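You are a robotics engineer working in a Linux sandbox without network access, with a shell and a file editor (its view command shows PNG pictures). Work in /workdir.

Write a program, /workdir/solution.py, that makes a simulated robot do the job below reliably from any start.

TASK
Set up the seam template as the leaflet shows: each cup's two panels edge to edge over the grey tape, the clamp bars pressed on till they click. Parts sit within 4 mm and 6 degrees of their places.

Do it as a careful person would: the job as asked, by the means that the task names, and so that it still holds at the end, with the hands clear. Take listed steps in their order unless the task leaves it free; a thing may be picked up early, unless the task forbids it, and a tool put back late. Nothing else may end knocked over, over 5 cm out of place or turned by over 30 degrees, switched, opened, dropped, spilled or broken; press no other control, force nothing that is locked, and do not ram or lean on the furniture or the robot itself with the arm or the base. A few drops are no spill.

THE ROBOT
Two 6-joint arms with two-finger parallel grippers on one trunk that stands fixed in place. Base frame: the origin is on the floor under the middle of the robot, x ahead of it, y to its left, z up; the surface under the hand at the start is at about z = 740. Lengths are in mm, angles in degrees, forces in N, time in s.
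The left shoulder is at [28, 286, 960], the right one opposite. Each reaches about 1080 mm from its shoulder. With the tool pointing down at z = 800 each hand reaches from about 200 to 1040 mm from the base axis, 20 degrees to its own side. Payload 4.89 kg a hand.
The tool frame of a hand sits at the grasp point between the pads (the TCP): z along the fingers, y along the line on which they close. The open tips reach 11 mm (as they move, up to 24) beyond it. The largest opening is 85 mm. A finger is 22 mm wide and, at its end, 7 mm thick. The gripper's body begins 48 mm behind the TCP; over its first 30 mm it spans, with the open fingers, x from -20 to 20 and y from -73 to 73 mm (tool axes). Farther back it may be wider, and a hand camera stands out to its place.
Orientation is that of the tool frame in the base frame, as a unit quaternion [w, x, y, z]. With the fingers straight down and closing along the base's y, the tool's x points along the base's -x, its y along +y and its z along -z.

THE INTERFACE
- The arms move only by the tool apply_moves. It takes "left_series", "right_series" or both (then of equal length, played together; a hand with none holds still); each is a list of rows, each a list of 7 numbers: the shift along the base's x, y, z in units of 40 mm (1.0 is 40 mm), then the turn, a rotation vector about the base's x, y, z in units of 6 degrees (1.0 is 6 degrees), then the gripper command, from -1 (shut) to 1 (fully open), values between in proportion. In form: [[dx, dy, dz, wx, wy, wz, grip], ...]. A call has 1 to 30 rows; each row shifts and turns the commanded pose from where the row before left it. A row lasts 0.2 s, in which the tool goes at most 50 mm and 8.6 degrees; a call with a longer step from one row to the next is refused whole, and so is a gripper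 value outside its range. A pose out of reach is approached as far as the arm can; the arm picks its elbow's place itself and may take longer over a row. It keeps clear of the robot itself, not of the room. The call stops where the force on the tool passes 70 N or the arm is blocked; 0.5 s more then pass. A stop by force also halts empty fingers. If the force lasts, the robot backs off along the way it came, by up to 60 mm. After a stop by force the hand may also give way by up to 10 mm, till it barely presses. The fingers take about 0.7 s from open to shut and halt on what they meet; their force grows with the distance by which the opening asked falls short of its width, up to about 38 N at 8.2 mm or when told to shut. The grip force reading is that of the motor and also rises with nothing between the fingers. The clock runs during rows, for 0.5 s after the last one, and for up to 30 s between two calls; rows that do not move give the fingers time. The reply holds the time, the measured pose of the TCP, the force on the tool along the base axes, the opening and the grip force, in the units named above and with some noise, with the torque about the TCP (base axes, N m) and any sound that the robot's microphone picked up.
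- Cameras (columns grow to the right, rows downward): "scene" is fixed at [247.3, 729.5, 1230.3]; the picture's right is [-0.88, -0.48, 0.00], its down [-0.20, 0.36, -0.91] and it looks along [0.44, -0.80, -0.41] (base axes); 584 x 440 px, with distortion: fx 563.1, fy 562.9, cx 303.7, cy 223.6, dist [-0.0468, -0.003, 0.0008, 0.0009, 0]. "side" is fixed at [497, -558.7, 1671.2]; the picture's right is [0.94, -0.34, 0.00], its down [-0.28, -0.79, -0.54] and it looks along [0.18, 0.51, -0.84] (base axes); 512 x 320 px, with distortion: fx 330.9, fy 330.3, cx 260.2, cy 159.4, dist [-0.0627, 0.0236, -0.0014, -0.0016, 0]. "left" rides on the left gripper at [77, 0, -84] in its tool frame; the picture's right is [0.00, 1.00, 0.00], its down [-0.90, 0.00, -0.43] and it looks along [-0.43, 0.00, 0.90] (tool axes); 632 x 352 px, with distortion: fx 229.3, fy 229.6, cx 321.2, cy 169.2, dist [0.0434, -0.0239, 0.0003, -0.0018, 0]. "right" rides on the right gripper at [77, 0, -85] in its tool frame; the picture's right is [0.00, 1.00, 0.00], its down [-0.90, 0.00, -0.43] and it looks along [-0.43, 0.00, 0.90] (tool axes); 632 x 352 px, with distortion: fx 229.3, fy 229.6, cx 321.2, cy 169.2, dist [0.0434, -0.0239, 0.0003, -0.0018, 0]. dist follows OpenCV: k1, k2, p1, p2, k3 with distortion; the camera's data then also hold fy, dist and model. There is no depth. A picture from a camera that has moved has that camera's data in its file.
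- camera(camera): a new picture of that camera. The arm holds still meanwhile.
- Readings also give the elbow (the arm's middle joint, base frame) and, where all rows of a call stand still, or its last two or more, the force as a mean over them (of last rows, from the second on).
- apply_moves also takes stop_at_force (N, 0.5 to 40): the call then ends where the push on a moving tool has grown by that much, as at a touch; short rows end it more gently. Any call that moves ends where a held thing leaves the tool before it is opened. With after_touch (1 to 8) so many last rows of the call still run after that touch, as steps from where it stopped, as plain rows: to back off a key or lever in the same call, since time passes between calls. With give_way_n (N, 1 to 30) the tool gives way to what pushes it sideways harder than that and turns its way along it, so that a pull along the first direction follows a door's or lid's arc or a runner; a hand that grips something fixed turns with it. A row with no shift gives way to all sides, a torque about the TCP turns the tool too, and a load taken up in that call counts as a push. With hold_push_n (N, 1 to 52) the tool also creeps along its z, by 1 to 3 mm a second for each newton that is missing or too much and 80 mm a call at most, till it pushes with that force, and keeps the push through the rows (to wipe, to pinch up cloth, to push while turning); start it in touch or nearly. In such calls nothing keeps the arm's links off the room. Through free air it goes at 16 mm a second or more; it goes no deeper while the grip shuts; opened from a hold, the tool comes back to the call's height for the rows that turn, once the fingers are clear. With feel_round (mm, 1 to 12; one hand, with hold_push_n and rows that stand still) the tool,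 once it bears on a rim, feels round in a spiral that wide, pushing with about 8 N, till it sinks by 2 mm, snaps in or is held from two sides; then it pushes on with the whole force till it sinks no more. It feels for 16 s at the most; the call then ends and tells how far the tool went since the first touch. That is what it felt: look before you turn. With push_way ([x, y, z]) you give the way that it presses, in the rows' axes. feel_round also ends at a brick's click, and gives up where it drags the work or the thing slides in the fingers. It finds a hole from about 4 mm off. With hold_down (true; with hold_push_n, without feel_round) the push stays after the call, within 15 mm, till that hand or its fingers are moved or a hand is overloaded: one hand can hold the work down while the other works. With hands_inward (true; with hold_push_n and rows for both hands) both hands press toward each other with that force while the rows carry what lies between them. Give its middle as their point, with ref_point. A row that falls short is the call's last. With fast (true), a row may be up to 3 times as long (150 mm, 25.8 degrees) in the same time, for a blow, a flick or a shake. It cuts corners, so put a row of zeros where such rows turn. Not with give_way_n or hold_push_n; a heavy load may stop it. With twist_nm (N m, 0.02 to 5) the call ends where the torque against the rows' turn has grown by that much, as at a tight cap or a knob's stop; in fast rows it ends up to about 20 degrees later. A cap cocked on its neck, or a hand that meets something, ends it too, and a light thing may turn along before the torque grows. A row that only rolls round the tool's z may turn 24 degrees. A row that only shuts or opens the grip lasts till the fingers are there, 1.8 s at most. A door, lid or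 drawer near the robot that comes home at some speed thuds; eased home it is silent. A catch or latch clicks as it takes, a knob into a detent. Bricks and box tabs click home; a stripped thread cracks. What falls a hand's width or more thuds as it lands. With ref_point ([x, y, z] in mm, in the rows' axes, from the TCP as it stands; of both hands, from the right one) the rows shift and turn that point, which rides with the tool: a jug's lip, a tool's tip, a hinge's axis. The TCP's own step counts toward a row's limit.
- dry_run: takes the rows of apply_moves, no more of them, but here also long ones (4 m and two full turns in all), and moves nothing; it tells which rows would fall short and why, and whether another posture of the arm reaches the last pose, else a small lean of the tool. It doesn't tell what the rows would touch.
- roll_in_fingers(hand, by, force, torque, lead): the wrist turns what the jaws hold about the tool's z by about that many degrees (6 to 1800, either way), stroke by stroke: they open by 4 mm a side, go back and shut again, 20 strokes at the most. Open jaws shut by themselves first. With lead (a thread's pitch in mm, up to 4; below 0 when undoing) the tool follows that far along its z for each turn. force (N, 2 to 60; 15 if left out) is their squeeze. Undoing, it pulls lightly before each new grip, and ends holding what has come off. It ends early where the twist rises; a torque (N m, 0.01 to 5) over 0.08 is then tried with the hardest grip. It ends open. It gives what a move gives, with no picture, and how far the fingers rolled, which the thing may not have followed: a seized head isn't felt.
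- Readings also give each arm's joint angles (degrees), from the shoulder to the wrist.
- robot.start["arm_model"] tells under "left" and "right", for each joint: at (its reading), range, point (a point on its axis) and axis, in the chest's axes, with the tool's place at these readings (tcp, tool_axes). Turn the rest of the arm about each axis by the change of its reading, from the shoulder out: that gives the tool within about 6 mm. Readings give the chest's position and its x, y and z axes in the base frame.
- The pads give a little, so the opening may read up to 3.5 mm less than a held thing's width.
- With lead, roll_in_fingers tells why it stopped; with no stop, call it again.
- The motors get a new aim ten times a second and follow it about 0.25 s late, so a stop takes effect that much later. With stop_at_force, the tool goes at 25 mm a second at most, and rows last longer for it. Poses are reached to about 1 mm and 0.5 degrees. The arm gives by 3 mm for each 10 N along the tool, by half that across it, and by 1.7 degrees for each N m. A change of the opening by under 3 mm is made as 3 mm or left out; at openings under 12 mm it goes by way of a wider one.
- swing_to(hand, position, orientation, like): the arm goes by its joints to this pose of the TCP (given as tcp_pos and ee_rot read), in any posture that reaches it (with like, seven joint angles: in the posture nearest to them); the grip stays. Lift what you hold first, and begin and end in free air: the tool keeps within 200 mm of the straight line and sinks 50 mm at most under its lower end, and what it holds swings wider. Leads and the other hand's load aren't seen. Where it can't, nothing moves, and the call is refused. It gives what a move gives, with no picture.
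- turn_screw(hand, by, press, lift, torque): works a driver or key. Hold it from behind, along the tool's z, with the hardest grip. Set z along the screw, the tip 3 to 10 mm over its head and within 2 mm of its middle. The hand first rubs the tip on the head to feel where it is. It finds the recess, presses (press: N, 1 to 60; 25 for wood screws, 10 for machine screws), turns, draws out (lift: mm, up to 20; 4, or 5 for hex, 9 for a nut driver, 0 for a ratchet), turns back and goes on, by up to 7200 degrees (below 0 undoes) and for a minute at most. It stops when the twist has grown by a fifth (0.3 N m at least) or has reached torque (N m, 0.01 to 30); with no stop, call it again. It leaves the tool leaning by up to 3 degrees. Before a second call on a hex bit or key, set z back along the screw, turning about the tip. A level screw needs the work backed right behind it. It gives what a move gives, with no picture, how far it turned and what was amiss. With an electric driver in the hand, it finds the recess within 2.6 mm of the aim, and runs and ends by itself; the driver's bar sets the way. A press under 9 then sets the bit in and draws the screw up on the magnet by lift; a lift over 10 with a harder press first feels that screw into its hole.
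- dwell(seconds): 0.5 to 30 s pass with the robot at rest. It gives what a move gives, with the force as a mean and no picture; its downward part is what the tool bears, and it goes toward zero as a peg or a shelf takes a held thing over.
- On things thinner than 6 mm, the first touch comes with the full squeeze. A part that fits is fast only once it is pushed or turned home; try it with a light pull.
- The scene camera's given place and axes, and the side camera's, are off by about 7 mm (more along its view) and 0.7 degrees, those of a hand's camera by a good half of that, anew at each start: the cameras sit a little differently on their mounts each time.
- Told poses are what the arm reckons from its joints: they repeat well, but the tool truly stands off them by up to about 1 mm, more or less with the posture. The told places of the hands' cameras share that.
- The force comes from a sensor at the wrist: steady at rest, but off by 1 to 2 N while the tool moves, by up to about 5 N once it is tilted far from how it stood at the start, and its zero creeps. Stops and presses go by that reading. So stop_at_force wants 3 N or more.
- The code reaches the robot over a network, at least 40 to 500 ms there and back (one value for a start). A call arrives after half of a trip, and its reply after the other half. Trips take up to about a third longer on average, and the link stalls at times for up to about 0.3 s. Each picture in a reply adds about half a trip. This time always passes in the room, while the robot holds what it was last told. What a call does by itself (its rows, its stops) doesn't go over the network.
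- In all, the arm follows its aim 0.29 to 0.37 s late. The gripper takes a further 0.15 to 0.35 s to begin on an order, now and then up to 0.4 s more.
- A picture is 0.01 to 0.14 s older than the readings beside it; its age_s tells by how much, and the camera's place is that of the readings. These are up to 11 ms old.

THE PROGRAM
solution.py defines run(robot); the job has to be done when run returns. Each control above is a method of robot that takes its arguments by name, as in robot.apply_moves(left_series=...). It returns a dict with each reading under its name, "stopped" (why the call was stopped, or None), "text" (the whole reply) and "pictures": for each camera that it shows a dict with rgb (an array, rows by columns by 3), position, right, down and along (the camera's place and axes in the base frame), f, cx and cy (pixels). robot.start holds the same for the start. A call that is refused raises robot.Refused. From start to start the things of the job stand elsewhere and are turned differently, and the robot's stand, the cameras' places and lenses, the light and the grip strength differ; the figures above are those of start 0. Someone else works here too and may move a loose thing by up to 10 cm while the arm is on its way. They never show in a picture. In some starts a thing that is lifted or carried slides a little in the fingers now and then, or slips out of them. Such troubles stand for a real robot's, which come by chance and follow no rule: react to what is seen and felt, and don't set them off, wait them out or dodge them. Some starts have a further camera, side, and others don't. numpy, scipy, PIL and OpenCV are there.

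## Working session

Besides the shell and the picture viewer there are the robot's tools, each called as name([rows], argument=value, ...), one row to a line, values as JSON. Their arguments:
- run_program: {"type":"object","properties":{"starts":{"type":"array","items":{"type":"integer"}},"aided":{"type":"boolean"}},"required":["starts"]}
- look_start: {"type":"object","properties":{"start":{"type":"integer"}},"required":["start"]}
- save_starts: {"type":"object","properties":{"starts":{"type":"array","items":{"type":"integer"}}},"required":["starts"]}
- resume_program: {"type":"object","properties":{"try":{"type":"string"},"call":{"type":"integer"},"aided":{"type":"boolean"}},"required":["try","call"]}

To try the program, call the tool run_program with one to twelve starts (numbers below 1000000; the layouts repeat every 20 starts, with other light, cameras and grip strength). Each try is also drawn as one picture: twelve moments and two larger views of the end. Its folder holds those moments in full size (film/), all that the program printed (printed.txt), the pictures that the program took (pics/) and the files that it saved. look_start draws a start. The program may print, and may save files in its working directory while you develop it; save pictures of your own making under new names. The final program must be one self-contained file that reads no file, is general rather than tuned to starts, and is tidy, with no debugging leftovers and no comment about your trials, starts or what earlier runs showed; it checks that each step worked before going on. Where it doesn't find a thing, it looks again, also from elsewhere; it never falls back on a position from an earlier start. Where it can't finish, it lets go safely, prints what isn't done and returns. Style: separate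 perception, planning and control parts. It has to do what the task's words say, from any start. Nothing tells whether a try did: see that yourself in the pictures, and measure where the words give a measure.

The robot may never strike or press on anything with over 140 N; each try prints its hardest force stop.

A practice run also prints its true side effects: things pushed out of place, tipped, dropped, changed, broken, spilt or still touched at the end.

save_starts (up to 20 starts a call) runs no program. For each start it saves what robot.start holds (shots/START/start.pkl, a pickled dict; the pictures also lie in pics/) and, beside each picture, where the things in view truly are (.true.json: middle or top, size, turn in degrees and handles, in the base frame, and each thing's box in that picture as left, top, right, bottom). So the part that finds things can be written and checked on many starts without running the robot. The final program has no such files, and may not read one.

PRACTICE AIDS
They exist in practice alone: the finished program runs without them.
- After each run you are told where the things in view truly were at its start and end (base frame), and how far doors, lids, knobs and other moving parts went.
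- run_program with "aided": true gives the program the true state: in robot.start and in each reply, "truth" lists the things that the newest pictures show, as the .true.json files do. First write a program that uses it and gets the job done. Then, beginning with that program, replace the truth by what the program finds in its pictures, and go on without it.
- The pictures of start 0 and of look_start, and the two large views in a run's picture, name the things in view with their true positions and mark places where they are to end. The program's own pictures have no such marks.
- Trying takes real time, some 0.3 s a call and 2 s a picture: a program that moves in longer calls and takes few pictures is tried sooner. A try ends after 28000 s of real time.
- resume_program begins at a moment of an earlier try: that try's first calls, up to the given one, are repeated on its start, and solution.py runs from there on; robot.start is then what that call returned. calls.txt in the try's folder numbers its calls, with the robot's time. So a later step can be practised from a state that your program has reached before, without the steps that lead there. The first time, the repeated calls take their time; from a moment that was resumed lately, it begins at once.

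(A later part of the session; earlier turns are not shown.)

```bash
cd /workdir; cat src/b_perception.py; cat t1.py
```

```text
# ======================================================================================
# Perception
# ======================================================================================

Edges = namedtuple("Edges", "view points pixels normals tried")
Fit = namedtuple("Fit", "pose support count edges")


class Camera:
    """A hand's camera: its told place on the tool, the error of that, and its white."""

    def __init__(self, picture, tool):
        self.mount = inv(tool) @ told_pose(picture)
        self.correction = np.eye(4)
        self.white = np.full(3, np.percentile(picture["rgb"], 95))


def told_pose(picture):
    pose = np.eye(4)
    axes = np.column_stack([picture[name] for name in ("right", "down", "along")])
    pose[:3, :3] = Rotation.from_matrix(axes).as_matrix()
    pose[:3, 3] = picture["position"]
    return pose


class View:
    """One picture of a hand's camera, scaled so that the template's plate is white."""

    MAX_RADIUS = 1.35

    def __init__(self, picture, camera, gap):
        self.picture, self.camera = picture, camera
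        self.told = told_pose(picture)
        self.pose = self.told @ camera.correction
        self.tool = self.told @ inv(camera.mount)
        self.rgb = (picture["rgb"] / camera.white).astype(np.float32)
        self.fingers = [(prism, self.tool @ place) for prism, place in finger_solids(round(gap))]

    def project(self, points, pose=None):
        """Pixels of the points; those outside the lens's good circle fall far off the picture."""
        local = carry(inv(self.pose if pose is None else pose), points)
        depth = np.maximum(local[..., 2], 1e-3)
        x, y = local[..., 0] / depth, local[..., 1] / depth
        k1, k2, p1, p2, k3 = self.picture.get("dist", np.zeros(5))
        r2 = np.minimum(x * x + y * y, 1.2 * self.MAX_RADIUS ** 2)
        gain = 1 + r2 * (k1 + r2 * (k2 + r2 * k3))
        u = x * gain + 2 * p1 * x * y + p2 * (r2 + 2 * x * x)
        v = y * gain + 2 * p2 * x * y + p1 * (r2 + 2 * y * y)
        f = self.picture["f"]
        return np.stack([f * u + self.picture["cx"],
                         self.picture.get("fy", f) * v + self.picture["cy"]], -1)

    def entry(self, solids, points, margin):
        """Where the lines of sight to the points first meet one of the solids (1: at the point)."""
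        first = np.full(points.shape[:-1], np.inf)
        for prism, pose in solids:
            back = inv(pose)
            eye = carry(back, self.pose[:3, 3])
            first = np.minimum(first, prism.entry(eye, carry(back, points), margin))
        return first

    def shows(self, points):
        """Which points lie in the picture and clear of the fingers."""
        local = carry(inv(self.pose), points)
        pixels = self.project(points)
        height, width = self.rgb.shape[:2]
        shown = norm(local[..., :2], axis=-1) < self.MAX_RADIUS * local[..., 2]
        shown &= ((pixels > 4) & (pixels < (width - 5, height - 5))).all(-1)
        shown[shown] = np.isinf(self.entry(self.fingers, points[shown], 1.5))
        return shown

    def sample(self, image, pixels):
        grid = np.float32(pixels.reshape(len(pixels), -1, 2))
        values = cv2.remap(image, grid, None, cv2.INTER_CUBIC, borderMode=cv2.BORDER_REPLICATE)
        return values.reshape(pixels.shape[:-1] + image.shape[2:])

    def plan(self, height, cell, radius):
        """The picture laid onto a level plane: the cells' places, colours and which are shown."""
        eye, along = self.pose[:3, 3], self.pose[:3, 2]
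        middle = eye + along * (height - eye[2]) / along[2]
        steps = np.arange(-radius, radius, cell)
        x, y = np.meshgrid(middle[0] + steps, middle[1] + steps)
        places = np.stack([x, y, np.full_like(x, height)], -1)
        smooth = cv2.GaussianBlur(self.rgb, (0, 0), 0.8)
        return places, self.sample(smooth, self.project(places)), self.shows(places)


def colour_mask(rgb, colour):
    """Which of these white-balanced colours are the named one."""
    red, green, blue = np.moveaxis(np.maximum(rgb, 0) + 0.02, -1, 0)
    bluish = (blue > 1.45 * red) & (blue > 1.2 * green) & (blue - red > 0.1)
    warm = (red > 1.1 * green) & (red > 0.25)
    if colour == "blue":
        return bluish
    if colour == "pink":
        return warm & (red > 1.25 * green) & (blue > 0.95 * green)
    if colour == "beige":
        return warm & (blue < 0.9 * green)
    return (green < 0.27) & (red < 0.3) & ~bluish


def picture_normals(view, pose, points, tangents, outward):
    """Pixels of edge points, and the unit normals of the edges there, pointing outward."""
    pixels = view.project(carry(pose, points))
    run = view.project(carry(pose, points + 0.1 * tangents)) - pixels
    normals = run[:, ::-1] * (1, -1) / (norm(run, axis=1)[:, None] + 1e-9)
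    side = ((view.project(carry(pose, points + 0.1 * outward)) - pixels) * normals).sum(1)
    return pixels, normals * np.where(side < 0, -1, 1)[:, None]


PROFILE_STEP = 0.25


def profiles(view, image, pixels, normals, reach):
    """The image's values across each edge, and their offsets in pixels."""
    offsets = np.arange(-reach - 3, reach + 3.01, PROFILE_STEP)
    across = pixels[:, None] + normals[:, None] * offsets[:, None]
    run = (normals[:, ::-1] * (1, -1))[:, None]
    return np.mean([view.sample(image, across + k * run) for k in (-1, 0, 1)], 0), offsets


def nearest_peaks(response, offsets, reach, floor):
    """The offset of each row's best peak, near ones preferred, and which rows have one."""
    before, here, after = response[:, :-2], response[:, 1:-1], response[:, 2:]
    offsets = offsets[1:-1]
    peak = (here >= before) & (here > after) & (here > floor) & (np.abs(offsets) <= reach)
    best = np.where(peak, here * (1 - 0.6 * (offsets / reach) ** 2), -1).argmax(1)
    at = np.arange(len(best)), best
    curve = np.minimum(before[at] - 2 * here[at] + after[at], -1e-9)
    return offsets[best] + PROFILE_STEP * 0.5 * (before[at] - after[at]) / curve, peak[at]


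def slope(values, sigma, order=1):
    return gaussian_filter1d(values, sigma / PROFILE_STEP, 1, order) / PROFILE_STEP ** order


def misfit(edges, pose, camera_pose=None):
    pixels = edges.view.project(carry(pose, edges.points), camera_pose)
    return ((pixels - edges.pixels) * edges.normals).sum(1)


def solve(residuals, start, slack, scale):
    """Robust least squares on pixel residuals; each unknown is held near 0 within its slack."""
    x = np.array(start, float)
    spring = (0.5 / np.asarray(slack, float)) ** 2
    for _ in range(5):
        r = residuals(x)
        jacobian = np.column_stack([(residuals(x + d) - r) / 0.01 for d in 0.01 * np.eye(len(x))])
        weighted = jacobian / (1 + (r / scale) ** 2)[:, None] ** 2
        x -= np.linalg.solve(weighted.T @ jacobian + np.diag(spring), weighted.T @ r + spring * x)
    return x


def fit_pose(find_edges, views, guess, slack, reaches):
    """Move a model from the guess until its edges lie on those in the views."""
    step, pose = np.zeros(6), guess
    for reach in reaches:
        found = [find_edges(view, pose, reach) for view in views]
        if sum(len(edges.points) for edges in found) < 12:
            return Fit(pose, 0.0, sum(edges.tried for edges in found), found)

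        def residuals(x):
            return np.concatenate([misfit(edges, guess @ small_move(x)) for edges in found])

        step = solve(residuals, step, slack, 0.6 * reach)
        pose = guess @ small_move(step)
    tried = sum(edges.tried for edges in found)
    return Fit(pose, (np.abs(residuals(step)) < 1.0).sum() / tried, tried, found)


def best_match(image, draw, yaws):
    """Correlate the image with draw(yaw) for each yaw; give the best score, cell and yaw."""
    results = []
    for yaw in yaws:
        score = cv2.filter2D(image, -1, draw(yaw), borderType=cv2.BORDER_CONSTANT)
        results.append((score.max(), np.unravel_index(score.argmax(), score.shape), yaw))
    return max(results, key=lambda result: result[0])


def draw_outline(canvas, outline, yaw, cell, value):
    """Fill an outline, turned by yaw about the canvas's middle."""
    turned = carry(frame(yaw=yaw), np.c_[outline, np.zeros(len(outline))])[:, :2]
    corners = np.int32(np.round((turned / cell + len(canvas) // 2) * 16))
    return cv2.fillConvexPoly(canvas, corners, value, shift=4)


# ---- The template ---------------------------------------------------------------------


@lru_cache(maxsize=None)
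def template_marks():
    """Points on the print and the border: places, tangents (bright side on the right), lines."""
    marks = []
    for cup in CUPS.values():
        outline = PRINTED_OUTLINE + (0, cup)
        marks += [(a, b, True) for a, b in zip(outline, np.roll(outline, -1, 0))]
        marks += [((88, cup + TAPE_HALF_WIDTH), (-88, cup + TAPE_HALF_WIDTH), False),
                  ((-88, cup - TAPE_HALF_WIDTH), (88, cup - TAPE_HALF_WIDTH), False)]
    marks += [((-90, -195), (-90, 195), False), ((-90, 195), (90, 195), False),
              ((90, -195), (-90, -195), False)]
    points, tangents, is_line = [], [], []
    for start, end, line in marks:
        row = along_line((*start, 0), (*end, 0), 3.0, 2.0)
        run = np.subtract((*end, 0), (*start, 0))
        if line or run[0] == 0:
            row = row[np.abs(row[:, 1:2] - list(CUPS.values())).min(1) > TAPE_HALF_WIDTH + 2]
        points.append(row)
        tangents += [run / norm(run)] * len(row)
        is_line += [line] * len(row)
    return np.vstack(points), np.array(tangents), np.array(is_line)


def fit_template(views, guess, solids, slack=(20, 20, 0.3, 0.02, 0.02, 5), reaches=(6, 3, 1.5)):
    """Fit the template to the views, leaving out what the solids cover."""
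    marks, tangents, is_line = template_marks()

    def find_edges(view, pose, reach):
        places = carry(pose, marks)
        free = view.shows(places)
        free[free] = np.isinf(view.entry(solids, places[free], 3.0))
        if not free.any():
            return Edges(view, marks[free], np.zeros((0, 2)), np.zeros((0, 2)), 0)
        bright_side = np.cross(tangents[free], (0, 0, 1))
        pixels, normals = picture_normals(view, pose, marks[free], tangents[free], bright_side)
        values, offsets = profiles(view, view.rgb[..., 1:].mean(2), pixels, normals, reach)
        response = np.where(is_line[free, None], slope(values, 1.0, 2), slope(values, 0.7))
        shift, found = nearest_peaks(response / values.max(1)[:, None], offsets, reach, 0.02)
        pixels = pixels + normals * shift[:, None]
        return Edges(view, marks[free][found], pixels[found], normals[found], free.sum())

    return fit_pose(find_edges, views, guess, slack, reaches)


def search_template(view, height, solids=(), yaws=range(0, 180, 3)):
    """Look all over a view for the template: a bright plate with three tapes. Give the best fit."""
    cell = 3.0
    places, rgb, shown = view.plan(height, cell, 480)
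    light = np.log(np.maximum(rgb[..., 1:].mean(2), 0.05))
    weight = np.float32(shown)

    def band(image, sigma):
        return (cv2.GaussianBlur(image * weight, (0, 0), sigma)
                / (cv2.GaussianBlur(weight, (0, 0), sigma) + 1e-3))

    contrast = np.clip(band(light, 0.6) - band(light, 5), -0.15, 0.15) * weight

    def draw(yaw):
        canvas = np.zeros((161, 161), np.float32)
        draw_outline(canvas, PLATE.outline, yaw, cell, 1.0)
        for cup in CUPS.values():
            draw_outline(canvas, rectangle(-90, 90, cup - 5, cup + 5), yaw, cell, -0.5)
        return canvas - cv2.GaussianBlur(canvas, (0, 0), 5)

    _, at, yaw = best_match(contrast, draw, yaws)
    fits = [fit_template([view], frame(*places[at], yaw + turn), solids,
                         (20, 20, 10, 1, 1, 5), (8, 5, 3, 1.5)) for turn in (0, 180)]
    return max(fits, key=lambda fit: fit.support)


def plate_colour(view, template):
    """The colour, as the camera gives it, of the template's bare plate."""
    x, y = np.meshgrid(np.arange(-60, 61, 10), np.arange(-185, 186, 10))
    places = carry(template, np.c_[x.ravel(), y.ravel(), np.zeros(x.size)])
    colours = view.sample(view.picture["rgb"], view.project(places[view.shows(places)]))
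    brightness = colours.sum(1)
    return np.median(colours[brightness >= np.median(brightness)], 0)


def fit_mount(fits, height):
    """From fits of the template in several views: the camera's correction, the template's pose
    and the median misfit. The template's height is known; that settles the camera's."""
    first = fits[0].pose
    guess = frame(first[0, 3], first[1, 3], height, yaw_of(first))
    found = [fit.edges[0] for fit in fits]

    def residuals(x):
        pose = guess @ small_move([x[6], x[7], 0, 0, 0, x[8]])
        return np.concatenate([misfit(edges, pose, edges.view.told @ small_move(x))
                               for edges in found])

    x = np.zeros(9)
    for scale in (20, 5, 1.5):
        x = solve(residuals, x, (4, 4, 4, 0.4, 0.4, 0.4, 50, 50, 10), scale)
    pose = guess @ small_move([x[6], x[7], 0, 0, 0, x[8]])
    return small_move(x), pose, np.percentile(np.abs(residuals(x)), 85)


# ---- Panels and bars ------------------------------------------------------------------


def face_colour(view, part, pose, solids):
    """The colour of the part's middle as this view shows it, and the share that has its name."""
    prism = part.shape.prisms[-1]
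    middle = prism.corners.mean(0)
    places = carry(pose, np.vstack([middle + k * (prism.points - middle) for k in (0.3, 0.65)]))
    places = places[view.shows(places)]
    places = places[view.entry(solids, places, 0.0) > 1]
    if len(places) < 10:
        return None, 0.0
    colours = view.sample(cv2.blur(view.rgb, (3, 3)), view.project(places))
    named = colour_mask(colours, part.colour)
    return (np.median(colours[named], 0) if named.sum() >= 5 else None), named.mean()


def fit_part(views, part, guess, others, slack, reaches=(6, 3, 1.5)):
    """Fit a part's silhouette, leaving out where other parts hide it or look like it."""
    solids = [solid for other in others for solid in other.solids()]
    alike = [solid for other in others if other.colour == part.colour for solid in other.solids()]
    strangeness = {}
    for view in views:
        colour = face_colour(view, part, guess, solids)[0]
        if part.colour == "black":
            strangeness[view] = view.rgb.mean(2)
        elif colour is not None:
            colour = colour / norm(colour)
            strangeness[view] = norm(view.rgb - (view.rgb @ colour)[..., None] * colour, axis=2)

    def find_edges(view, pose, reach):
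        eye = carry(inv(pose), view.pose[:3, 3])
        rims = []
        for prism in part.shape.prisms:
            rim = prism.rim(eye)
            outer = np.ones(len(rim[0]), bool)
            for other in part.shape.prisms:
                if other is not prism:
                    outer &= np.isinf(other.entry(eye, rim[0], 0.2))
            rims.append([column[outer] for column in rim])
        points, tangents, outward = (np.vstack(column) for column in zip(*rims))
        places = carry(pose, points)
        free = view.shows(places) & (view.entry(solids, places, 1.0) > 1)
        free &= np.isinf(view.entry(alike, places, 3.0))
        if view not in strangeness or not free.any():
            return Edges(view, points[:0], np.zeros((0, 2)), np.zeros((0, 2)), free.sum())
        pixels, normals = picture_normals(view, pose, points[free], tangents[free], outward[free])
        values, offsets = profiles(view, strangeness[view], pixels, normals, reach)
        rise = slope(values, 0.7)
        inside = np.roll(gaussian_filter1d(values, 3, 1), 10, 1)
        limit = 0.3 if part.colour == "black" else 0.05
        response = np.sqrt(np.maximum(rise, 0)) * (inside < limit + 1.5 * rise)
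        shift, found = nearest_peaks(response, offsets, reach, 0.1)
        pixels = pixels + normals * shift[:, None]
        return Edges(view, points[free][found], pixels[found], normals[found], free.sum())

    fit = fit_pose(find_edges, views, guess, slack, reaches)
    if face_colour(views[0], part, fit.pose, solids)[1] < 0.6:
        return fit._replace(support=0.0)
    return fit


def search_part(view, part, others, height):
    """Guesses of the part's pose from a view, the likeliest first, leaving out the known parts."""
    cell = 2.0
    places, rgb, shown = view.plan(height + 5, cell, min(1.6 * (view.pose[2, 3] - height), 420))
    marked = colour_mask(rgb, part.colour) & shown
    solids = [solid for other in others for solid in other.solids()]
    shown[marked] = np.isinf(view.entry(solids, places[marked], 3.0))
    evidence = np.float32(np.where(marked, 1, -1) * shown)
    outline = part.shape.prisms[0].outline
    size = 2 * int(np.abs(outline).max() / cell + 8) + 1

    @lru_cache(maxsize=None)
    def draw(yaw):
        inside = draw_outline(np.zeros((size, size), np.float32), outline, yaw, cell, 1.0)
        ring = cv2.dilate(inside, np.ones((11, 11))) - cv2.dilate(inside, np.ones((3, 3)))
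        return 0.5 * (inside / inside.sum() - ring / ring.sum())

    yaws = range(0, 180, 4) if part.shape is BAR else range(0, 360, 5)
    for _ in range(3):
        if (evidence > 0).sum() * cell ** 2 < 0.4 * cv2.contourArea(np.float32(outline)):
            return
        score, at, yaw = best_match(evidence, draw, yaws)
        if score < 0.45:
            return
        guess = frame(*places[at][:2], height, yaw)
        yield guess
        taken = part.shape.prisms[0].distance(carry(inv(guess), places) * (1, 1, 0)) < 3
        evidence[taken] = 0


from perc import *
import pickle,time
S=pickle.load(open('shots/0/start.pkl','rb'))
def toolpose(r,h):
    q=r[h+'_ee_rot']; P=np.eye(4); P[:3,:3]=Rotation.from_quat([*q[1:],q[0]]).as_matrix(); P[:3,3]=r[h+'_tcp_pos']; return P
cams={h:Camera(S['pictures'][h],toolpose(S,h)) for h in('left','right')}
L=pickle.load(open('runs/003_start0/log.pkl','rb'))
gaps=[85,85,0]+[85]*8
fits=[]
for (t,c,o),g in zip(L,gaps):
    v=View(o['pictures'][c],cams[c],g); t0=time.time()
    if v.pose[2,2]>-.7: continue
    f=search_template(v,756.)
    print(c,np.round(f.pose[:3,3],1),round(yaw_of(f.pose),2),round(f.support,2),f.count,round(time.time()-t0,2),plate_colour(v,f.pose) if f.support>.6 else '')
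    if c=='left' and f.support>.6: fits.append(f)
cor,T,e=fit_mount(fits,756.); print(np.round(cor,4),T[:3,3],yaw_of(T),e)
cams['left'].correction=cor; cams['left'].white=plate_colour(fits[0].edges[0].view,T)
pickle.dump(cams,open('tmp/cams0.pkl','wb'))
L5=pickle.load(open('runs/005_start0/log.pkl','rb'))
L5=[o['pictures'][c] for t,c,o in L5 if c=='left']
ims=[]
for p,g in [(L[1][2]['pictures']['left'],85),(L[2][2]['pictures']['left'],0),(L5[0],54.4),(L5[1],58.9),(L5[8],28),(L5[-1],12)]:
    v=View(p,cams['left'],g)
    yy,xx=np.mgrid[:352,:632]; K=np.array([[p['f'],0,p['cx']],[0,p['fy'],p['cy']],[0,0,1]])
    n=cv2.undistortPoints(np.float32(np.stack([xx,yy],-1).reshape(-1,1,2)),K,p['dist']).reshape(-1,2)
    pts=carry(v.pose,np.c_[n,np.ones(len(n))]*200); m=v.shows(pts).reshape(352,632)
    im=cv2.resize((np.clip(v.rgb,0,1.3)**.6*200).astype(np.uint8)[:,:,::-1],None,fx=1.4,fy=1.4); m=cv2.resize(m.astype(np.uint8),None,fx=1.4,fy=1.4)
    cv2.drawContours(im,cv2.findContours(m,cv2.RETR_LIST,cv2.CHAIN_APPROX_NONE)[0],-1,(0,0,255),1); ims.append(im)
cv2.imwrite('tmp/a.png',np.vstack([np.hstack(ims[i:i+2]) for i in (0,2,4)]))
```

```bash
cd /workdir; cat lib0.py; cat solution.py; cat mont.py
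```

```text
import numpy as np, pickle
from scipy.spatial.transform import Rotation as Rot

def qrot(q): return Rot.from_quat([q[1],q[2],q[3],q[0]])
DOWN=Rot.from_quat([0,1,0,0])
def down(yaw=0,pitch=0): return Rot.from_euler('z',yaw,degrees=True)*Rot.from_euler('y',pitch,degrees=True)*DOWN
class R:
    def __init__(s,robot):
        s.r=robot; s.last=robot.start; s.grip={'left':1.,'right':1.}; s.log=[]
    def pose(s,h): return np.array(s.last[h+'_tcp_pos'],float),qrot(s.last[h+'_ee_rot'])
    def rows(s,h,p,r,g,step=40,hold=0):
        p0,r0=s.pose(h)
        d=np.array(p,float)-p0; w=np.degrees((r*r0.inv()).as_rotvec())
        n=int(max(1,np.ceil(np.linalg.norm(d)/step),np.ceil(np.linalg.norm(w)/8)))
        return [list(d/n/40)+list(w/n/6)+[g]]*n+[[0]*6+[g]]*hold
    def go(s,h,p=None,r=None,g=None,step=40,hold=0,tag='',**k):
        if g is not None: s.grip[h]=g
        if p is None: p=s.pose(h)[0]
        if r is None: r=s.pose(h)[1]
        rows=s.rows(h,p,r,s.grip[h],step,hold)
        for i in range(0,len(rows),30):
            s.last=s.r.apply_moves(**{h+'_series':[[float(x) for x in q] for q in rows[i:i+30]]},**k)
        s.show(h,tag,p)
        return s.last
    def raw(s,h,rows,tag='',**k):
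        s.grip[h]=rows[-1][-1]
        s.last=s.r.apply_moves(**{h+'_series':[[float(x) for x in q] for q in rows]},**k)
        s.show(h,tag); return s.last
    def show(s,h,tag,p=None):
        L=s.last
        print(tag,h,'t',L['t'],'want',None if p is None else np.round(p,1),'at',L[h+'_tcp_pos'],L[h+'_ee_rot'],'F',L[h+'_ft_force'],'T',L[h+'_torque'],'gap',L[h+'_finger_gap'],L[h+'_gripper_force'],'stop',L['stopped'],list(L.get('pictures',{})))
    def pic(s,c,tag=''):
        o=s.r.camera(camera=c); s.log.append((tag,c,o)); return o
    def save(s): pickle.dump(s.log,open('log.pkl','wb'))
import numpy as np, pickle
from scipy.spatial.transform import Rotation as Rot

def qrot(q): return Rot.from_quat([q[1],q[2],q[3],q[0]])
DOWN=Rot.from_quat([0,1,0,0])
def down(yaw=0,pitch=0): return Rot.from_euler('z',yaw,degrees=True)*Rot.from_euler('y',pitch,degrees=True)*DOWN
class R:
    def __init__(s,robot):
        s.r=robot; s.last=robot.start; s.grip={'left':1.,'right':1.}; s.log=[]
    def pose(s,h): return np.array(s.last[h+'_tcp_pos'],float),qrot(s.last[h+'_ee_rot'])
    def rows(s,h,p,r,g,step=40,hold=0):
        p0,r0=s.pose(h)
        d=np.array(p,float)-p0; w=np.degrees((r*r0.inv()).as_rotvec())
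        n=int(max(1,np.ceil(np.linalg.norm(d)/step),np.ceil(np.linalg.norm(w)/8)))
        return [list(d/n/40)+list(w/n/6)+[g]]*n+[[0]*6+[g]]*hold
    def go(s,h,p=None,r=None,g=None,step=40,hold=0,tag='',**k):
        if g is not None: s.grip[h]=g
        if p is None: p=s.pose(h)[0]
        if r is None: r=s.pose(h)[1]
        rows=s.rows(h,p,r,s.grip[h],step,hold)
        for i in range(0,len(rows),30):
            s.last=s.r.apply_moves(**{h+'_series':[[float(x) for x in q] for q in rows[i:i+30]]},**k)
        s.show(h,tag,p)
        return s.last
    def raw(s,h,rows,tag='',**k):
        s.grip[h]=rows[-1][-1]
        s.last=s.r.apply_moves(**{h+'_series':[[float(x) for x in q] for q in rows]},**k)
        s.show(h,tag); return s.last
    def show(s,h,tag,p=None):
        L=s.last
        print(tag,h,'t',L['t'],'want',None if p is None else np.round(p,1),'at',L[h+'_tcp_pos'],L[h+'_ee_rot'],'F',L[h+'_ft_force'],'T',L[h+'_torque'],'gap',L[h+'_finger_gap'],L[h+'_gripper_force'],'stop',L['stopped'],list(L.get('pictures',{})))
    def pic(s,c,tag=''):
        o=s.r.camera(camera=c); s.log.append((tag,c,o)); return o
    def save(s): pickle.dump(s.log,open('log.pkl','wb'))

def G(w): return w/42.5-1
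def tr(r,h,tag,near):
    T=r.pic(h,tag)['truth']
    print('   TRUE',[(t['centre'],t['yaw']) for t in T if (np.hypot(t['centre'][0]-near[0],t['centre'][1]-near[1])<70 and 'templ' not in t['name'])])
def run(robot):
    r=R(robot)
    h='left'
    g=G(50)
    r.go(h,[789,66,800],down(-85),g=g,hold=3)
    r.go(h,[789,66,785],down(-85),step=6,hold=1)
    r.go(h,[789,66,775],down(-85),step=1,stop_at_force=3)
    r.raw(h,[[0,0,-2/40,0,0,0,g]]+[[0]*6+[g]]*2,'press'); tr(r,h,'p',(785,85))
    r.raw(h,[[0,-2/40,0,0,0,0,g]]*6+[[0]*6+[g]]*2,'y-12'); tr(r,h,'p',(785,85))
    r.raw(h,[[0,0,0,0,0,-1/6,g]]*5+[[0]*6+[g]]*2,'yaw-5'); tr(r,h,'p',(785,85))
    r.raw(h,[[0,0,0,0,0,-1/6,g]]*5+[[0]*6+[g]]*2,'yaw-5'); tr(r,h,'p',(785,85))
    r.raw(h,[[2/40,0,0,0,0,0,g]]*3+[[0]*6+[g]]*2,'x+6'); tr(r,h,'p',(785,85))
    r.raw(h,[[-2/40,0,0,0,0,0,g]]*3+[[0]*6+[g]]*2,'x-6'); tr(r,h,'p',(785,85))
    r.raw(h,[[0,2/40,0,0,0,1/6,g]]*5+[[0]*6+[g]]*2,'y+10 yaw+5'); tr(r,h,'p',(785,85))
    r.raw(h,[[0,0,5/40,0,0,0,g]]*6,'up'); tr(r,h,'p',(785,85))
    r.save()
import sys,cv2,numpy as np
out=sys.argv[1]; sc=float(sys.argv[2]); nc=int(sys.argv[3]); fs=sys.argv[4:]
ims=[]
for f in fs:
    im=cv2.imread(f); im=cv2.resize(im,None,fx=sc,fy=sc,interpolation=cv2.INTER_CUBIC)
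    cv2.putText(im,f.split('/')[-1][:-4],(5,18),0,.6,(0,255,255),1); ims.append(im)
H=max(i.shape[0] for i in ims); W=max(i.shape[1] for i in ims)
ims=[np.pad(i,((0,H-i.shape[0]),(0,W-i.shape[1]),(0,0))) for i in ims]
while len(ims)%nc: ims.append(ims[0]*0)
cv2.imwrite(out,np.vstack([np.hstack(ims[i:i+nc]) for i in range(0,len(ims),nc)]))
```

View /workdir/start0/pics/000_side.png

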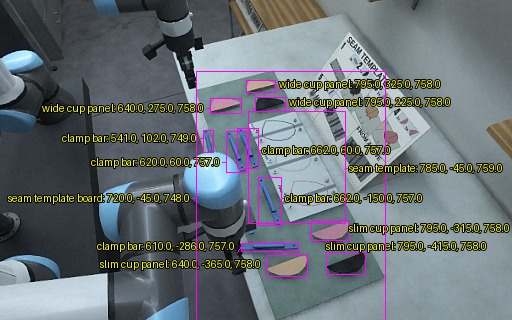

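View /workdir/start0/pics/000_left.png

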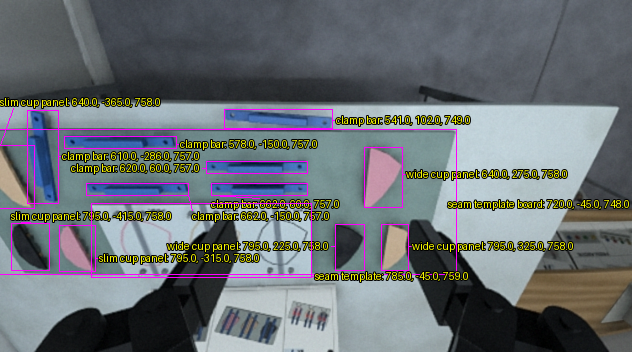

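```bash
cd /workdir; ls runs/003_start0/pics runs/005_start0/pics; python mont.py tmp/m.png 1 3 runs/003_start0/pics/*_left.png runs/003_start0/pics/*_right.png; python - <<'E'
import pickle,json
for s in range(20):
    S=pickle.load(open(f'shots/{s}/start.pkl','rb'))
    print(s,S['left_tcp_pos'],S['left_ee_rot'],S['right_tcp_pos'],S['right_ee_rot'],list(S['pictures']),S['chest position'])
print(open('shots/0/pics/000_side.true.json').read()[:3000])
E
```

```text
runs/003_start0/pics:
000_left.json
000_left.png
000_right.json
000_right.png
000_scene.json
000_scene.png
000_side.json
000_side.png
002_left.json
002_left.png
004_left.json
004_left.png
007_left.json
007_left.png
009_left.json
009_left.png
012_left.json
012_left.png
014_left.json
014_left.png
017_left.json
017_left.png
019_left.json
019_left.png
022_left.json
022_left.png
026_right.json
026_right.png
028_right.json
028_right.png

runs/005_start0/pics:
000_left.json
000_left.png
000_right.json
000_right.png
000_scene.json
000_scene.png
000_side.json
000_side.png
024_right.json
024_right.png
025_scene.json
025_scene.png
028_right.json
028_right.png
029_scene.json
029_scene.png
033_right.json
033_right.png
034_scene.json
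034_scene.png
037_right.json
037_right.png
038_scene.json
038_scene.png
040_right.json
040_right.png
041_scene.json
041_scene.png
051_left.json
051_left.png
052_scene.json
052_scene.png
057_left.json
057_left.png
058_scene.json
058_scene.png
061_left.json
061_left.png
062_scene.json
062_scene.png
064_left.json
064_left.png
065_scene.json
065_scene.png
067_left.json
067_left.png
068_scene.json
068_scene.png
070_left.json
070_left.png
071_scene.json
071_scene.png
073_left.json
073_left.png
074_scene.json
074_scene.png
077_left.json
077_left.png
078_scene.json
078_scene.png
080_left.json
080_left.png
081_scene.json
081_scene.png
083_left.json
083_left.png
084_scene.json
084_scene.png
086_left.json
086_left.png
087_scene.json
087_scene.png
091_left.json
091_left.png
092_scene.json
092_scene.png
094_left.json
094_left.png
095_scene.json
095_scene.png
0 [534.8, 167.8, 1028.2] [0.0, 0.0, 1.0, 0.0] [504.7, -328.2, 1002.4] [-0.001, -0.001, 1.0, 0.0] ['scene', 'right', 'left', 'side'] [-0.0, -0.1, 960.2]
1 [662.8, 318.4, 1093.9] [0.0, 0.0, 1.0, 0.0] [695.5, -318.3, 1033.5] [0.001, 0.0, 1.0, 0.0] ['scene', 'right', 'left', 'side'] [0.0, -0.2, 959.9]
2 [628.3, 194.2, 1019.5] [0.0, 0.0, 1.0, 0.0] [536.6, -272.8, 1015.0] [0.0, 0.002, 1.0, 0.002] ['scene', 'right', 'left', 'side'] [0.1, 0.1, 960.0]
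3 [534.9, 258.8, 1001.3] [0.0, 0.0, 1.0, 0.0] [508.9, -234.9, 1015.4] [-0.003, -0.001, 1.0, -0.002] ['scene', 'right', 'left', 'side'] [-0.0, 0.2, 960.1]
4 [505.2, 242.7, 1076.6] [0.0, 0.0, 1.0, 0.0] [526.0, -193.3, 986.6] [0.0, 0.0, 1.0, 0.0] ['scene', 'right', 'left', 'side'] [-0.1, -0.0, 960.2]
5 [505.0, 243.5, 1078.5] [0.0, 0.0, 1.0, 0.0] [552.1, -225.6, 1019.4] [-0.001, 0.0, 1.0, 0.0] ['scene', 'right', 'left', 'side'] [0.0, -0.0, 960.1]
6 [519.3, 211.2, 1066.8] [0.0, 0.0, 1.0, 0.0] [630.2, -212.9, 1090.7] [-0.001, 0.0, 1.0, 0.0] ['scene', 'right', 'left', 'side'] [-0.1, -0.1, 959.9]
7 [524.4, 199.2, 1068.5] [0.0, 0.0, 1.0, 0.0] [656.5, -195.8, 996.6] [0.0, 0.0, 1.0, 0.001] ['scene', 'right', 'left', 'side'] [0.1, 0.2, 960.1]
8 [553.5, 287.9, 1079.1] [0.0, -0.001, 1.0, 0.0] [610.5, -177.8, 988.7] [0.0, -0.001, 1.0, 0.0] ['scene', 'right', 'left', 'side'] [0.1, -0.1, 960.0]
9 [599.3, 193.2, 1017.5] [0.0, 0.0, 1.0, 0.0] [598.2, -329.4, 1008.5] [0.0, 0.0, 1.0, 0.0] ['scene', 'right', 'left', 'side'] [-0.1, -0.0, 960.0]
10 [660.0, 254.7, 1028.4] [0.0, 0.0, 1.0, 0.0] [699.4, -384.4, 1010.1] [0.0, 0.0, 1.0, 0.0] ['scene', 'right', 'left', 'side'] [-0.1, 0.0, 960.1]
11 [582.0, 271.7, 989.3] [0.0, 0.0, 1.0, -0.001] [531.4, -179.0, 1001.6] [0.0, 0.0, 1.0, 0.0] ['scene', 'right', 'left', 'side'] [0.1, -0.1, 960.1]
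12 [686.9, 410.1, 1065.3] [0.0, 0.0, 1.0, 0.0] [538.2, -157.7, 1028.4] [0.0, 0.0, 1.0, 0.0] ['scene', 'right', 'left', 'side'] [-0.1, 0.1, 960.1]
13 [711.0, 355.1, 1032.2] [0.0, 0.0, 1.0, 0.0] [529.8, -183.2, 1062.7] [0.0, 0.0, 1.0, 0.0] ['scene', 'right', 'left', 'side'] [-0.2, -0.0, 960.0]
14 [687.7, 352.1, 1000.5] [0.001, -0.001, 1.0, 0.0] [525.4, -195.4, 996.6] [0.0, 0.0, 1.0, 0.0] ['scene', 'right', 'left', 'side'] [0.1, 0.0, 960.2]
15 [573.5, 224.9, 1077.3] [0.0, 0.0, 1.0, 0.0] [573.3, -196.1, 1011.0] [0.001, 0.0, 1.0, 0.0] ['scene', 'right', 'left', 'side'] [-0.0, 0.1, 960.0]
16 [701.3, 291.9, 1015.4] [0.0, 0.001, 1.0, 0.0] [577.0, -185.0, 1058.1] [0.001, 0.0, 1.0, 0.0] ['scene', 'right', 'left', 'side'] [0.1, 0.1, 960.1]
17 [641.8, 229.3, 1053.2] [0.0, 0.0, 1.0, 0.0] [652.9, -314.8, 1071.0] [0.0, -0.002, 1.0, 0.0] ['scene', 'right', 'left', 'side'] [-0.3, -0.1, 959.8]
18 [617.3, 238.6, 1006.2] [0.0, 0.0, 1.0, -0.001] [527.3, -279.7, 989.5] [0.0, 0.0, 1.0, 0.0] ['scene', 'right', 'left', 'side'] [-0.0, -0.1, 960.2]
19 [587.3, 177.2, 1001.8] [0.0, -0.001, 1.0, 0.0] [667.4, -355.7, 1058.8] [0.0, -0.001, 1.0, -0.001] ['scene', 'right', 'left', 'side'] [-0.1, 0.0, 960.0]
{"time_s": 0.0, "things": [{"name": "wide cup panel", "centre": [795.0, 225.0, 758.0], "size": [55.0, 116.0, 5.0], "yaw": -90.0, "tilt": 0, "foot_top_z": [756.0, 761.0], "box": [255, 97, 285, 111]}, {"name": "slim cup panel", "centre": [795.0, -415.0, 758.0], "size": [41.0, 116.0, 5.0], "yaw": -90.0, "tilt": 0, "foot_top_z": [756.0, 761.0], "box": [326, 252, 365, 274]}, {"name": "wide cup panel", "centre": [795.0, 325.0, 758.0], "size": [55.0, 116.0, 5.0], "yaw": -90.0, "tilt": 0, "foot_top_z": [756.0, 761.0], "box": [246, 80, 275, 92]}, {"name": "slim cup panel", "centre": [640.0, -365.0, 758.0], "size":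 [41.0, 116.0, 5.0], "yaw": -90.0, "tilt": 0, "foot_top_z": [756.0, 761.0], "box": [267, 255, 307, 276]}, {"name": "wide cup panel", "centre": [640.0, 275.0, 758.0], "size": [55.0, 116.0, 5.0], "yaw": -90.0, "tilt": 0, "foot_top_z": [756.0, 761.0], "box": [210, 98, 241, 113]}, {"name": "slim cup panel", "centre": [795.0, -315.0, 758.0], "size": [41.0, 116.0, 5.0], "yaw": -90.0, "tilt": 0, "foot_top_z": [756.0, 761.0], "box": [311, 221, 349, 240]}, {"name": "clamp bar", "centre": [662.0, 60.0, 757.0], "size": [16.0, 166.0, 19.0], "yaw": 0.0, "tilt": 0, "foot_top_z": [748.0, 767.0], "box": [237, 128, 258, 168]}, {"name": "clamp bar", "centre": [662.0, -150.0, 757.0], "size": [16.0, 166.0, 19.0], "yaw": 0.0, "tilt": 0, "foot_top_z": [748.0, 767.0], "box": [258, 177, 281, 225]}, {"name": "clamp bar", "centre": [620.0, 60.0, 757.0], "size": [16.0, 166.0, 19.0], "yaw": 0.0, "tilt": 0, "foot_top_z": [748.0, 767.0], "box": [226, 131, 246, 172]}, {"name": "clamp bar", "centre": [610.0, -286.0, 757.0], "size": [16.0, 166.0, 19.0], "yaw": -108.0, "tilt": 0, "foot_top_z": [748.0, 767.0], "box": [241, 243, 298, 251]}, {"name": "clamp bar", "centre": [541.0, 102.0, 749.0], "size": [16.0, 166.0, 19.0], "yaw": 176.0, "tilt": 0, "foot_top_z": [740.0, 759.0], "box": [203, 130, 213, 152]}, {"name": "clamp bar", "centre": [578.0, -150.0, 757.0], "size": [16.0, 166.0, 19.0], "yaw": 0.0, "tilt": 0, "foot_top_z": [748.0, 767.0]}, {"name": "seam template board", "centre": [720.0, -45.0, 748.0], "size": [860.0, 320.0, 16.0], "yaw": -90.0, "tilt": 0, "foot_top_z": [740.0, 756.0], "box": [196, 71, 385, 321]}, {"name": "seam template", "centre": [785.0, -45.0, 759.0], "size": [390.0, 180.0, 22.0], "yaw": -90.0, "tilt": 0, "foot_top_z": [748.0, 770.0], "box": [248, 111, 345, 223]}]}
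```

View /workdir/tmp/m.png

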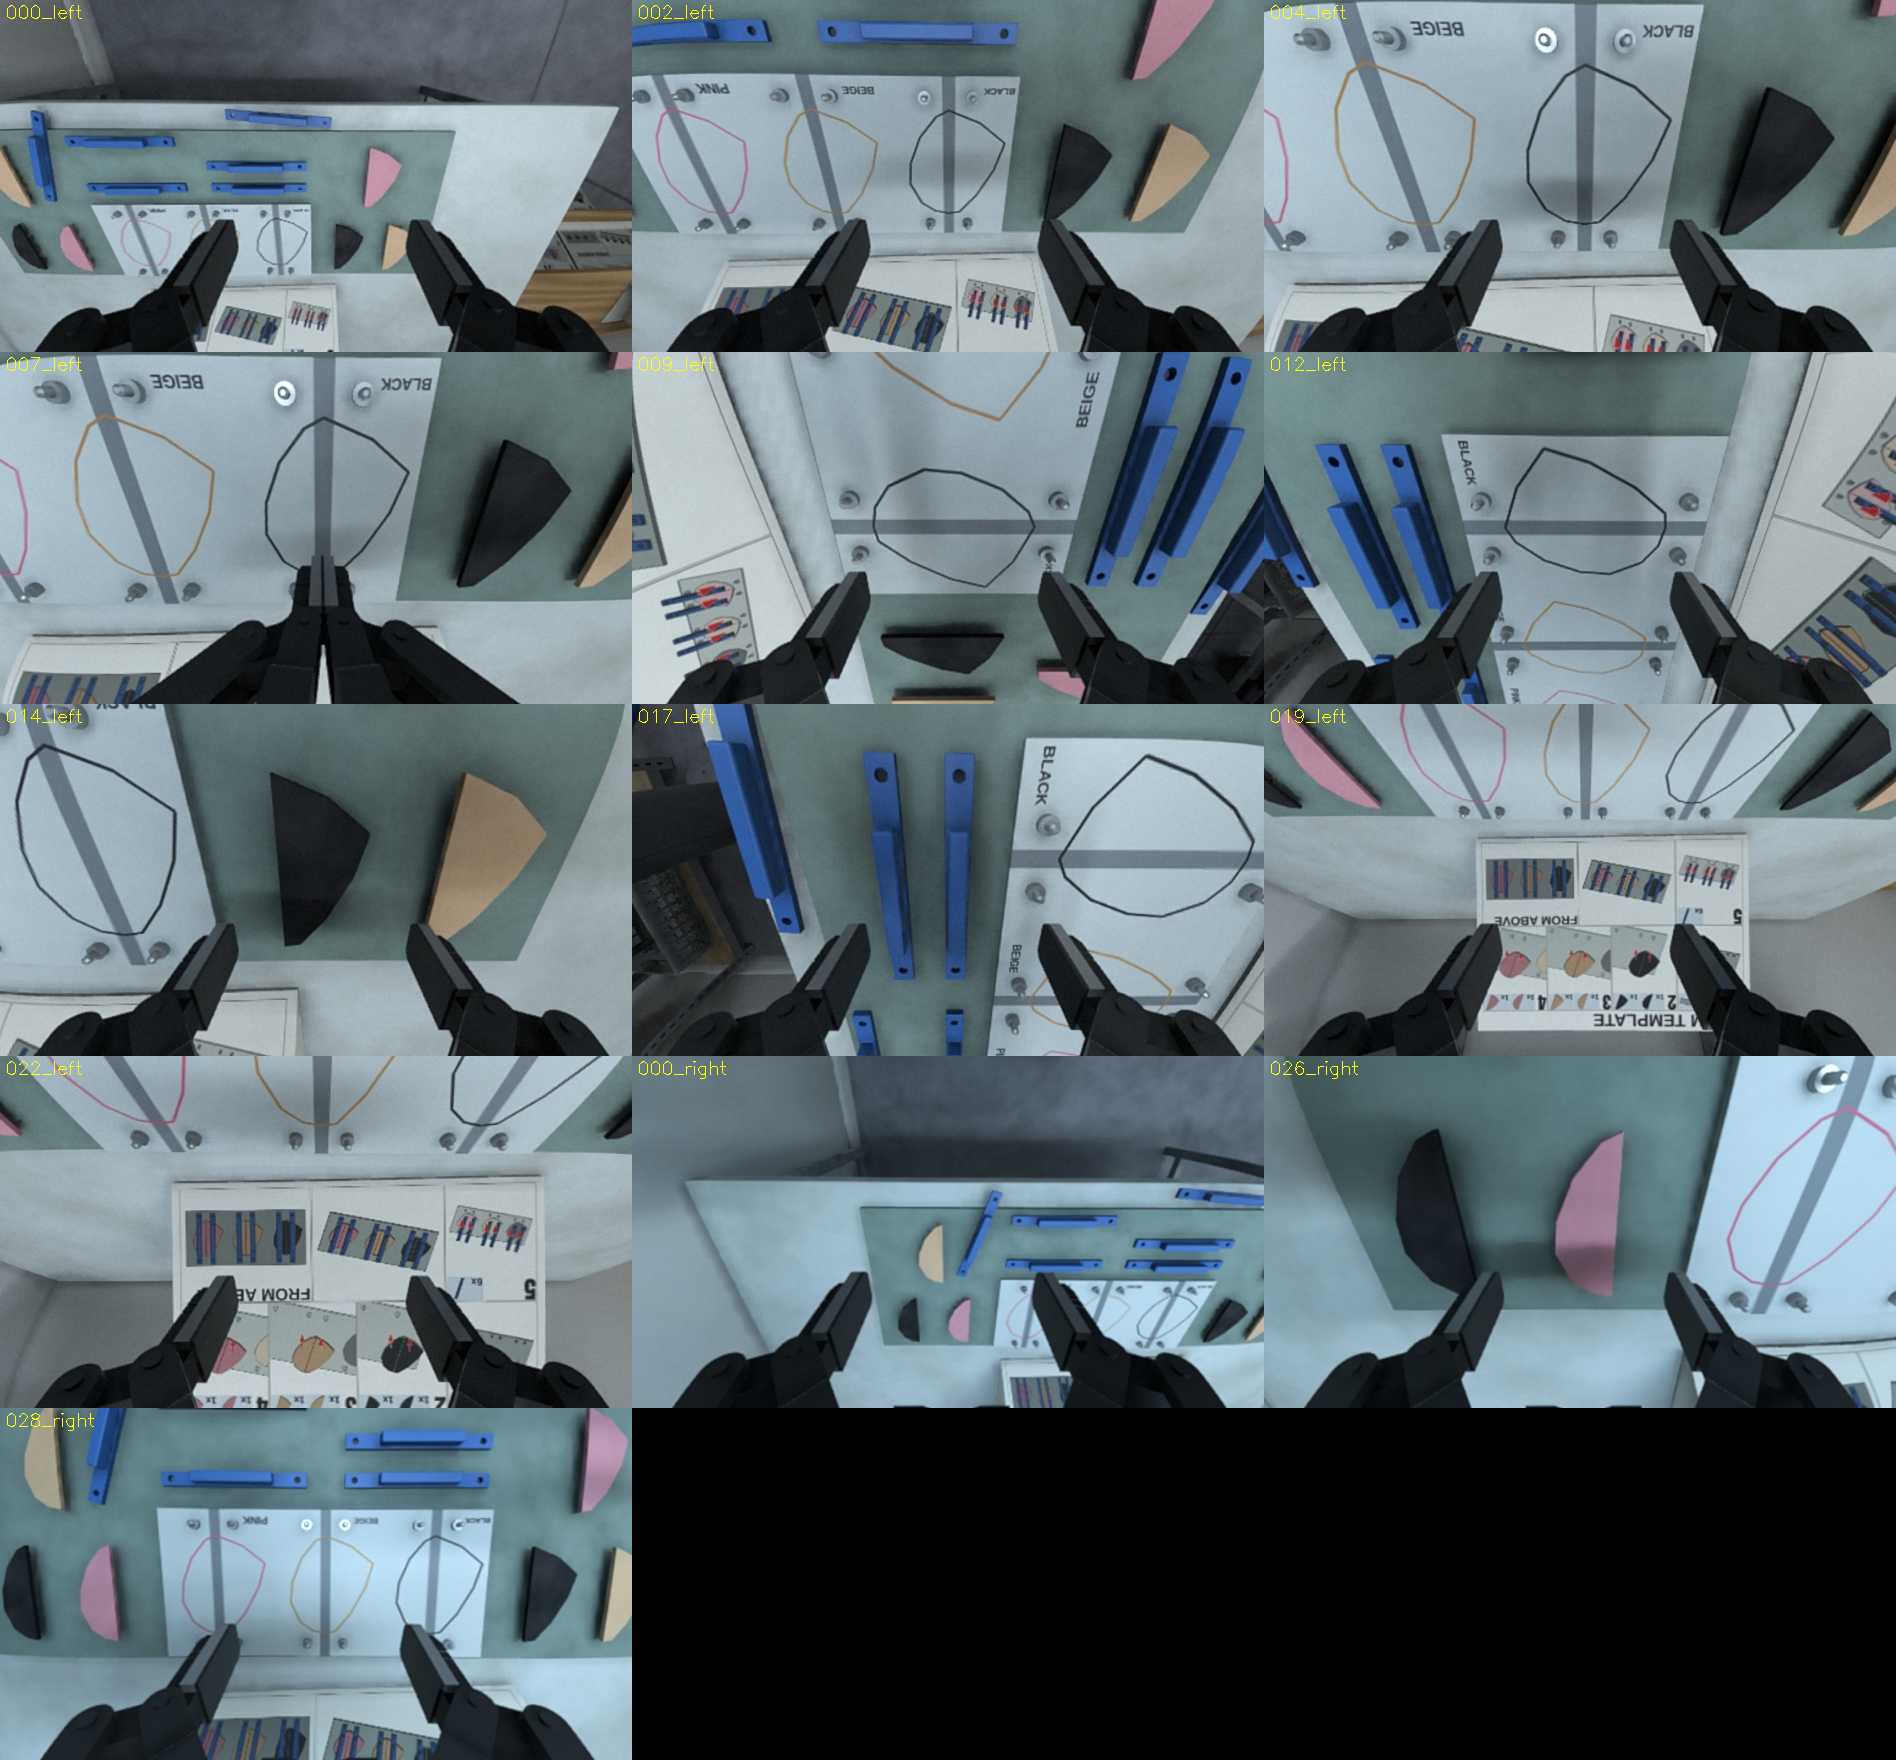

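```bash
cd /workdir; python - <<'E'
import pickle,json,numpy as np
from perc import *
L=pickle.load(open('runs/003_start0/log.pkl','rb'))
for t,c,o in L:
    p=o['pictures'][c]; print(t,c,np.round(p['position'],1),np.round(p['along'],2),len(o['truth']))
L=pickle.load(open('runs/005_start0/log.pkl','rb'))
for t,c,o in L:
    p=o['pictures'][c]
    if c!='scene': print(t,c,np.round(p['position'],1),np.round(p['along'],2),len(o['truth']))
for s in range(20):
    th={}
    for cam in('side','scene','left','right'):
        for t in json.load(open(f'shots/{s}/pics/000_{cam}.true.json'))['things']:
            th[(t['name'],tuple(t['centre']))]=t
    T=[t for t in th.values() if t['name']=='seam template'][0]['centre']
    print(s,T[:2],[(int(t['centre'][0]-T[0]),int(t['centre'][1]-T[1]),t['foot_top_z'][0],t['yaw'],t['tilt']) for t in th.values() if t['name']=='clamp bar' and not(t['yaw']==0 and abs(t['centre'][1]-T[1])==105)], len(th))
E
```

```text
a left [683.4  89.1 984.5] [ 0.43  0.   -0.9 ] 15
b left [724.1  85.4 913.9] [ 0.43  0.   -0.9 ] 15
b left [723.5  84.2 914.3] [ 0.43  0.   -0.9 ] 15
c left [785.9   8.6 913.9] [-0.    0.43 -0.9 ] 15
d left [786.  162.6 914.3] [-0.   -0.43 -0.9 ] 15
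e left [734.4 224.4 893.8] [ 0.43 -0.   -0.9 ] 15
f left [659.4 136.1 894.1] [ 0.   -0.43 -0.9 ] 15
g left [638.3 -45.2 974.9] [ 0.87 -0.   -0.49] 15
g left [719.6 -45.6 924.6] [ 0.87  0.   -0.49] 15
e right [ 732.4 -314.1  894.7] [ 0.43  0.   -0.9 ] 15
e right [ 744.9  -49.1 1032.6] [ 0.11 -0.   -0.99] 15
slim right [ 728.5 -313.6  894.6] [ 0.43  0.   -0.9 ] 15
slim right [ 727.7 -314.2  862. ] [ 0.43  0.   -0.9 ] 15
slim right [717.4  54.1 894.3] [ 0.44  0.   -0.9 ] 15
slim right [718.4  54.5 863.2] [ 0.43 -0.   -0.9 ] 15
slim right [718.4  54.5 863.2] [ 0.43 -0.   -0.9 ] 15
wide left [686.6 112.  888.7] [ 0.43  0.   -0.9 ] 15
wide left [686.7 112.1 860.7] [ 0.43  0.   -0.9 ] 15
push left [716.8  18.2 884.6] [ 0.43  0.   -0.9 ] 15
push left [716.4  18.9 865.6] [ 0.43  0.   -0.9 ] 15
push left [716.1  25.4 865.1] [ 0.44  0.   -0.9 ] 15
push left [716.6  34.8 865.8] [ 0.43  0.   -0.9 ] 15
push left [715.9  37.6 865.3] [ 0.43 -0.01 -0.9 ] 15
push left [716.6  31.3 904.5] [ 0.43  0.   -0.9 ] 15
bar left [662.5 136.8 904.1] [ 0.   -0.43 -0.9 ] 15
bar left [662.1 136.2 863.5] [-0.   -0.43 -0.91] 15
bar left [662.  136.4 863.3] [-0.   -0.43 -0.9 ] 15
bar left [709.2 106.3 904.6] [ 0.43  0.   -0.9 ] 15
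bar left [708.1 106.8 889.2] [ 0.43  0.   -0.9 ] 15
0 [785.0, -45.0] [(-175, -241, 748.0, -108.0, 0), (-244, 147, 740.0, 176.0, 0)] 14
1 [785.0, 5.0] [(-216, 57, 748.0, -166.0, 0), (-237, -132, 740.0, 171.0, 15)] 14
2 [785.0, 5.0] [] 14
3 [785.0, 5.0] [(-233, -119, 740.0, 9.0, 18)] 14
4 [685.0, 5.0] [(-160, -131, 748.0, -177.0, 0)] 14
5 [785.0, 5.0] [(-130, 75, 748.0, -178.0, 0), (-199, -79, 748.0, 0.0, 0)] 14
6 [785.0, 55.0] [(-162, 158, 748.0, -174.0, 0)] 14
7 [735.0, 55.0] [(-122, -80, 748.0, 2.0, 0), (-242, -56, 740.0, 176.0, 0), (-155, 189, 748.0, -174.0, 0), (-214, 124, 748.0, 173.0, 0), (-177, -238, 748.0, 90.0, 0)] 14
8 [785.0, 55.0] [(-171, 243, 748.0, 100.0, 0), (-178, 102, 748.0, 9.0, 0)] 14
9 [685.0, 5.0] [] 15
10 [785.0, 5.0] [] 14
11 [785.0, 105.0] [(-155, 194, 748.0, -2.0, 0), (-212, 136, 748.0, 173.0, 0), (-199, -105, 748.0, -4.0, 0)] 14
12 [685.0, 5.0] [(-179, 260, 748.0, 93.0, 0), (-141, 139, 748.0, -162.0, 0)] 14
13 [785.0, 5.0] [] 14
14 [785.0, 105.0] [(-219, 179, 748.0, 173.0, 0), (-240, -152, 740.0, 12.0, 12)] 15
15 [785.0, 5.0] [] 14
16 [785.0, 5.0] [(-162, 128, 748.0, -179.0, 0)] 15
17 [735.0, -45.0] [(-237, -181, 740.0, 168.0, 14)] 15
18 [785.0, 5.0] [(-129, -130, 748.0, -177.0, 0), (-216, -130, 748.0, -177.0, 0)] 14
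19 [785.0, 5.0] [(-205, 124, 748.0, -3.0, 0)] 14
```

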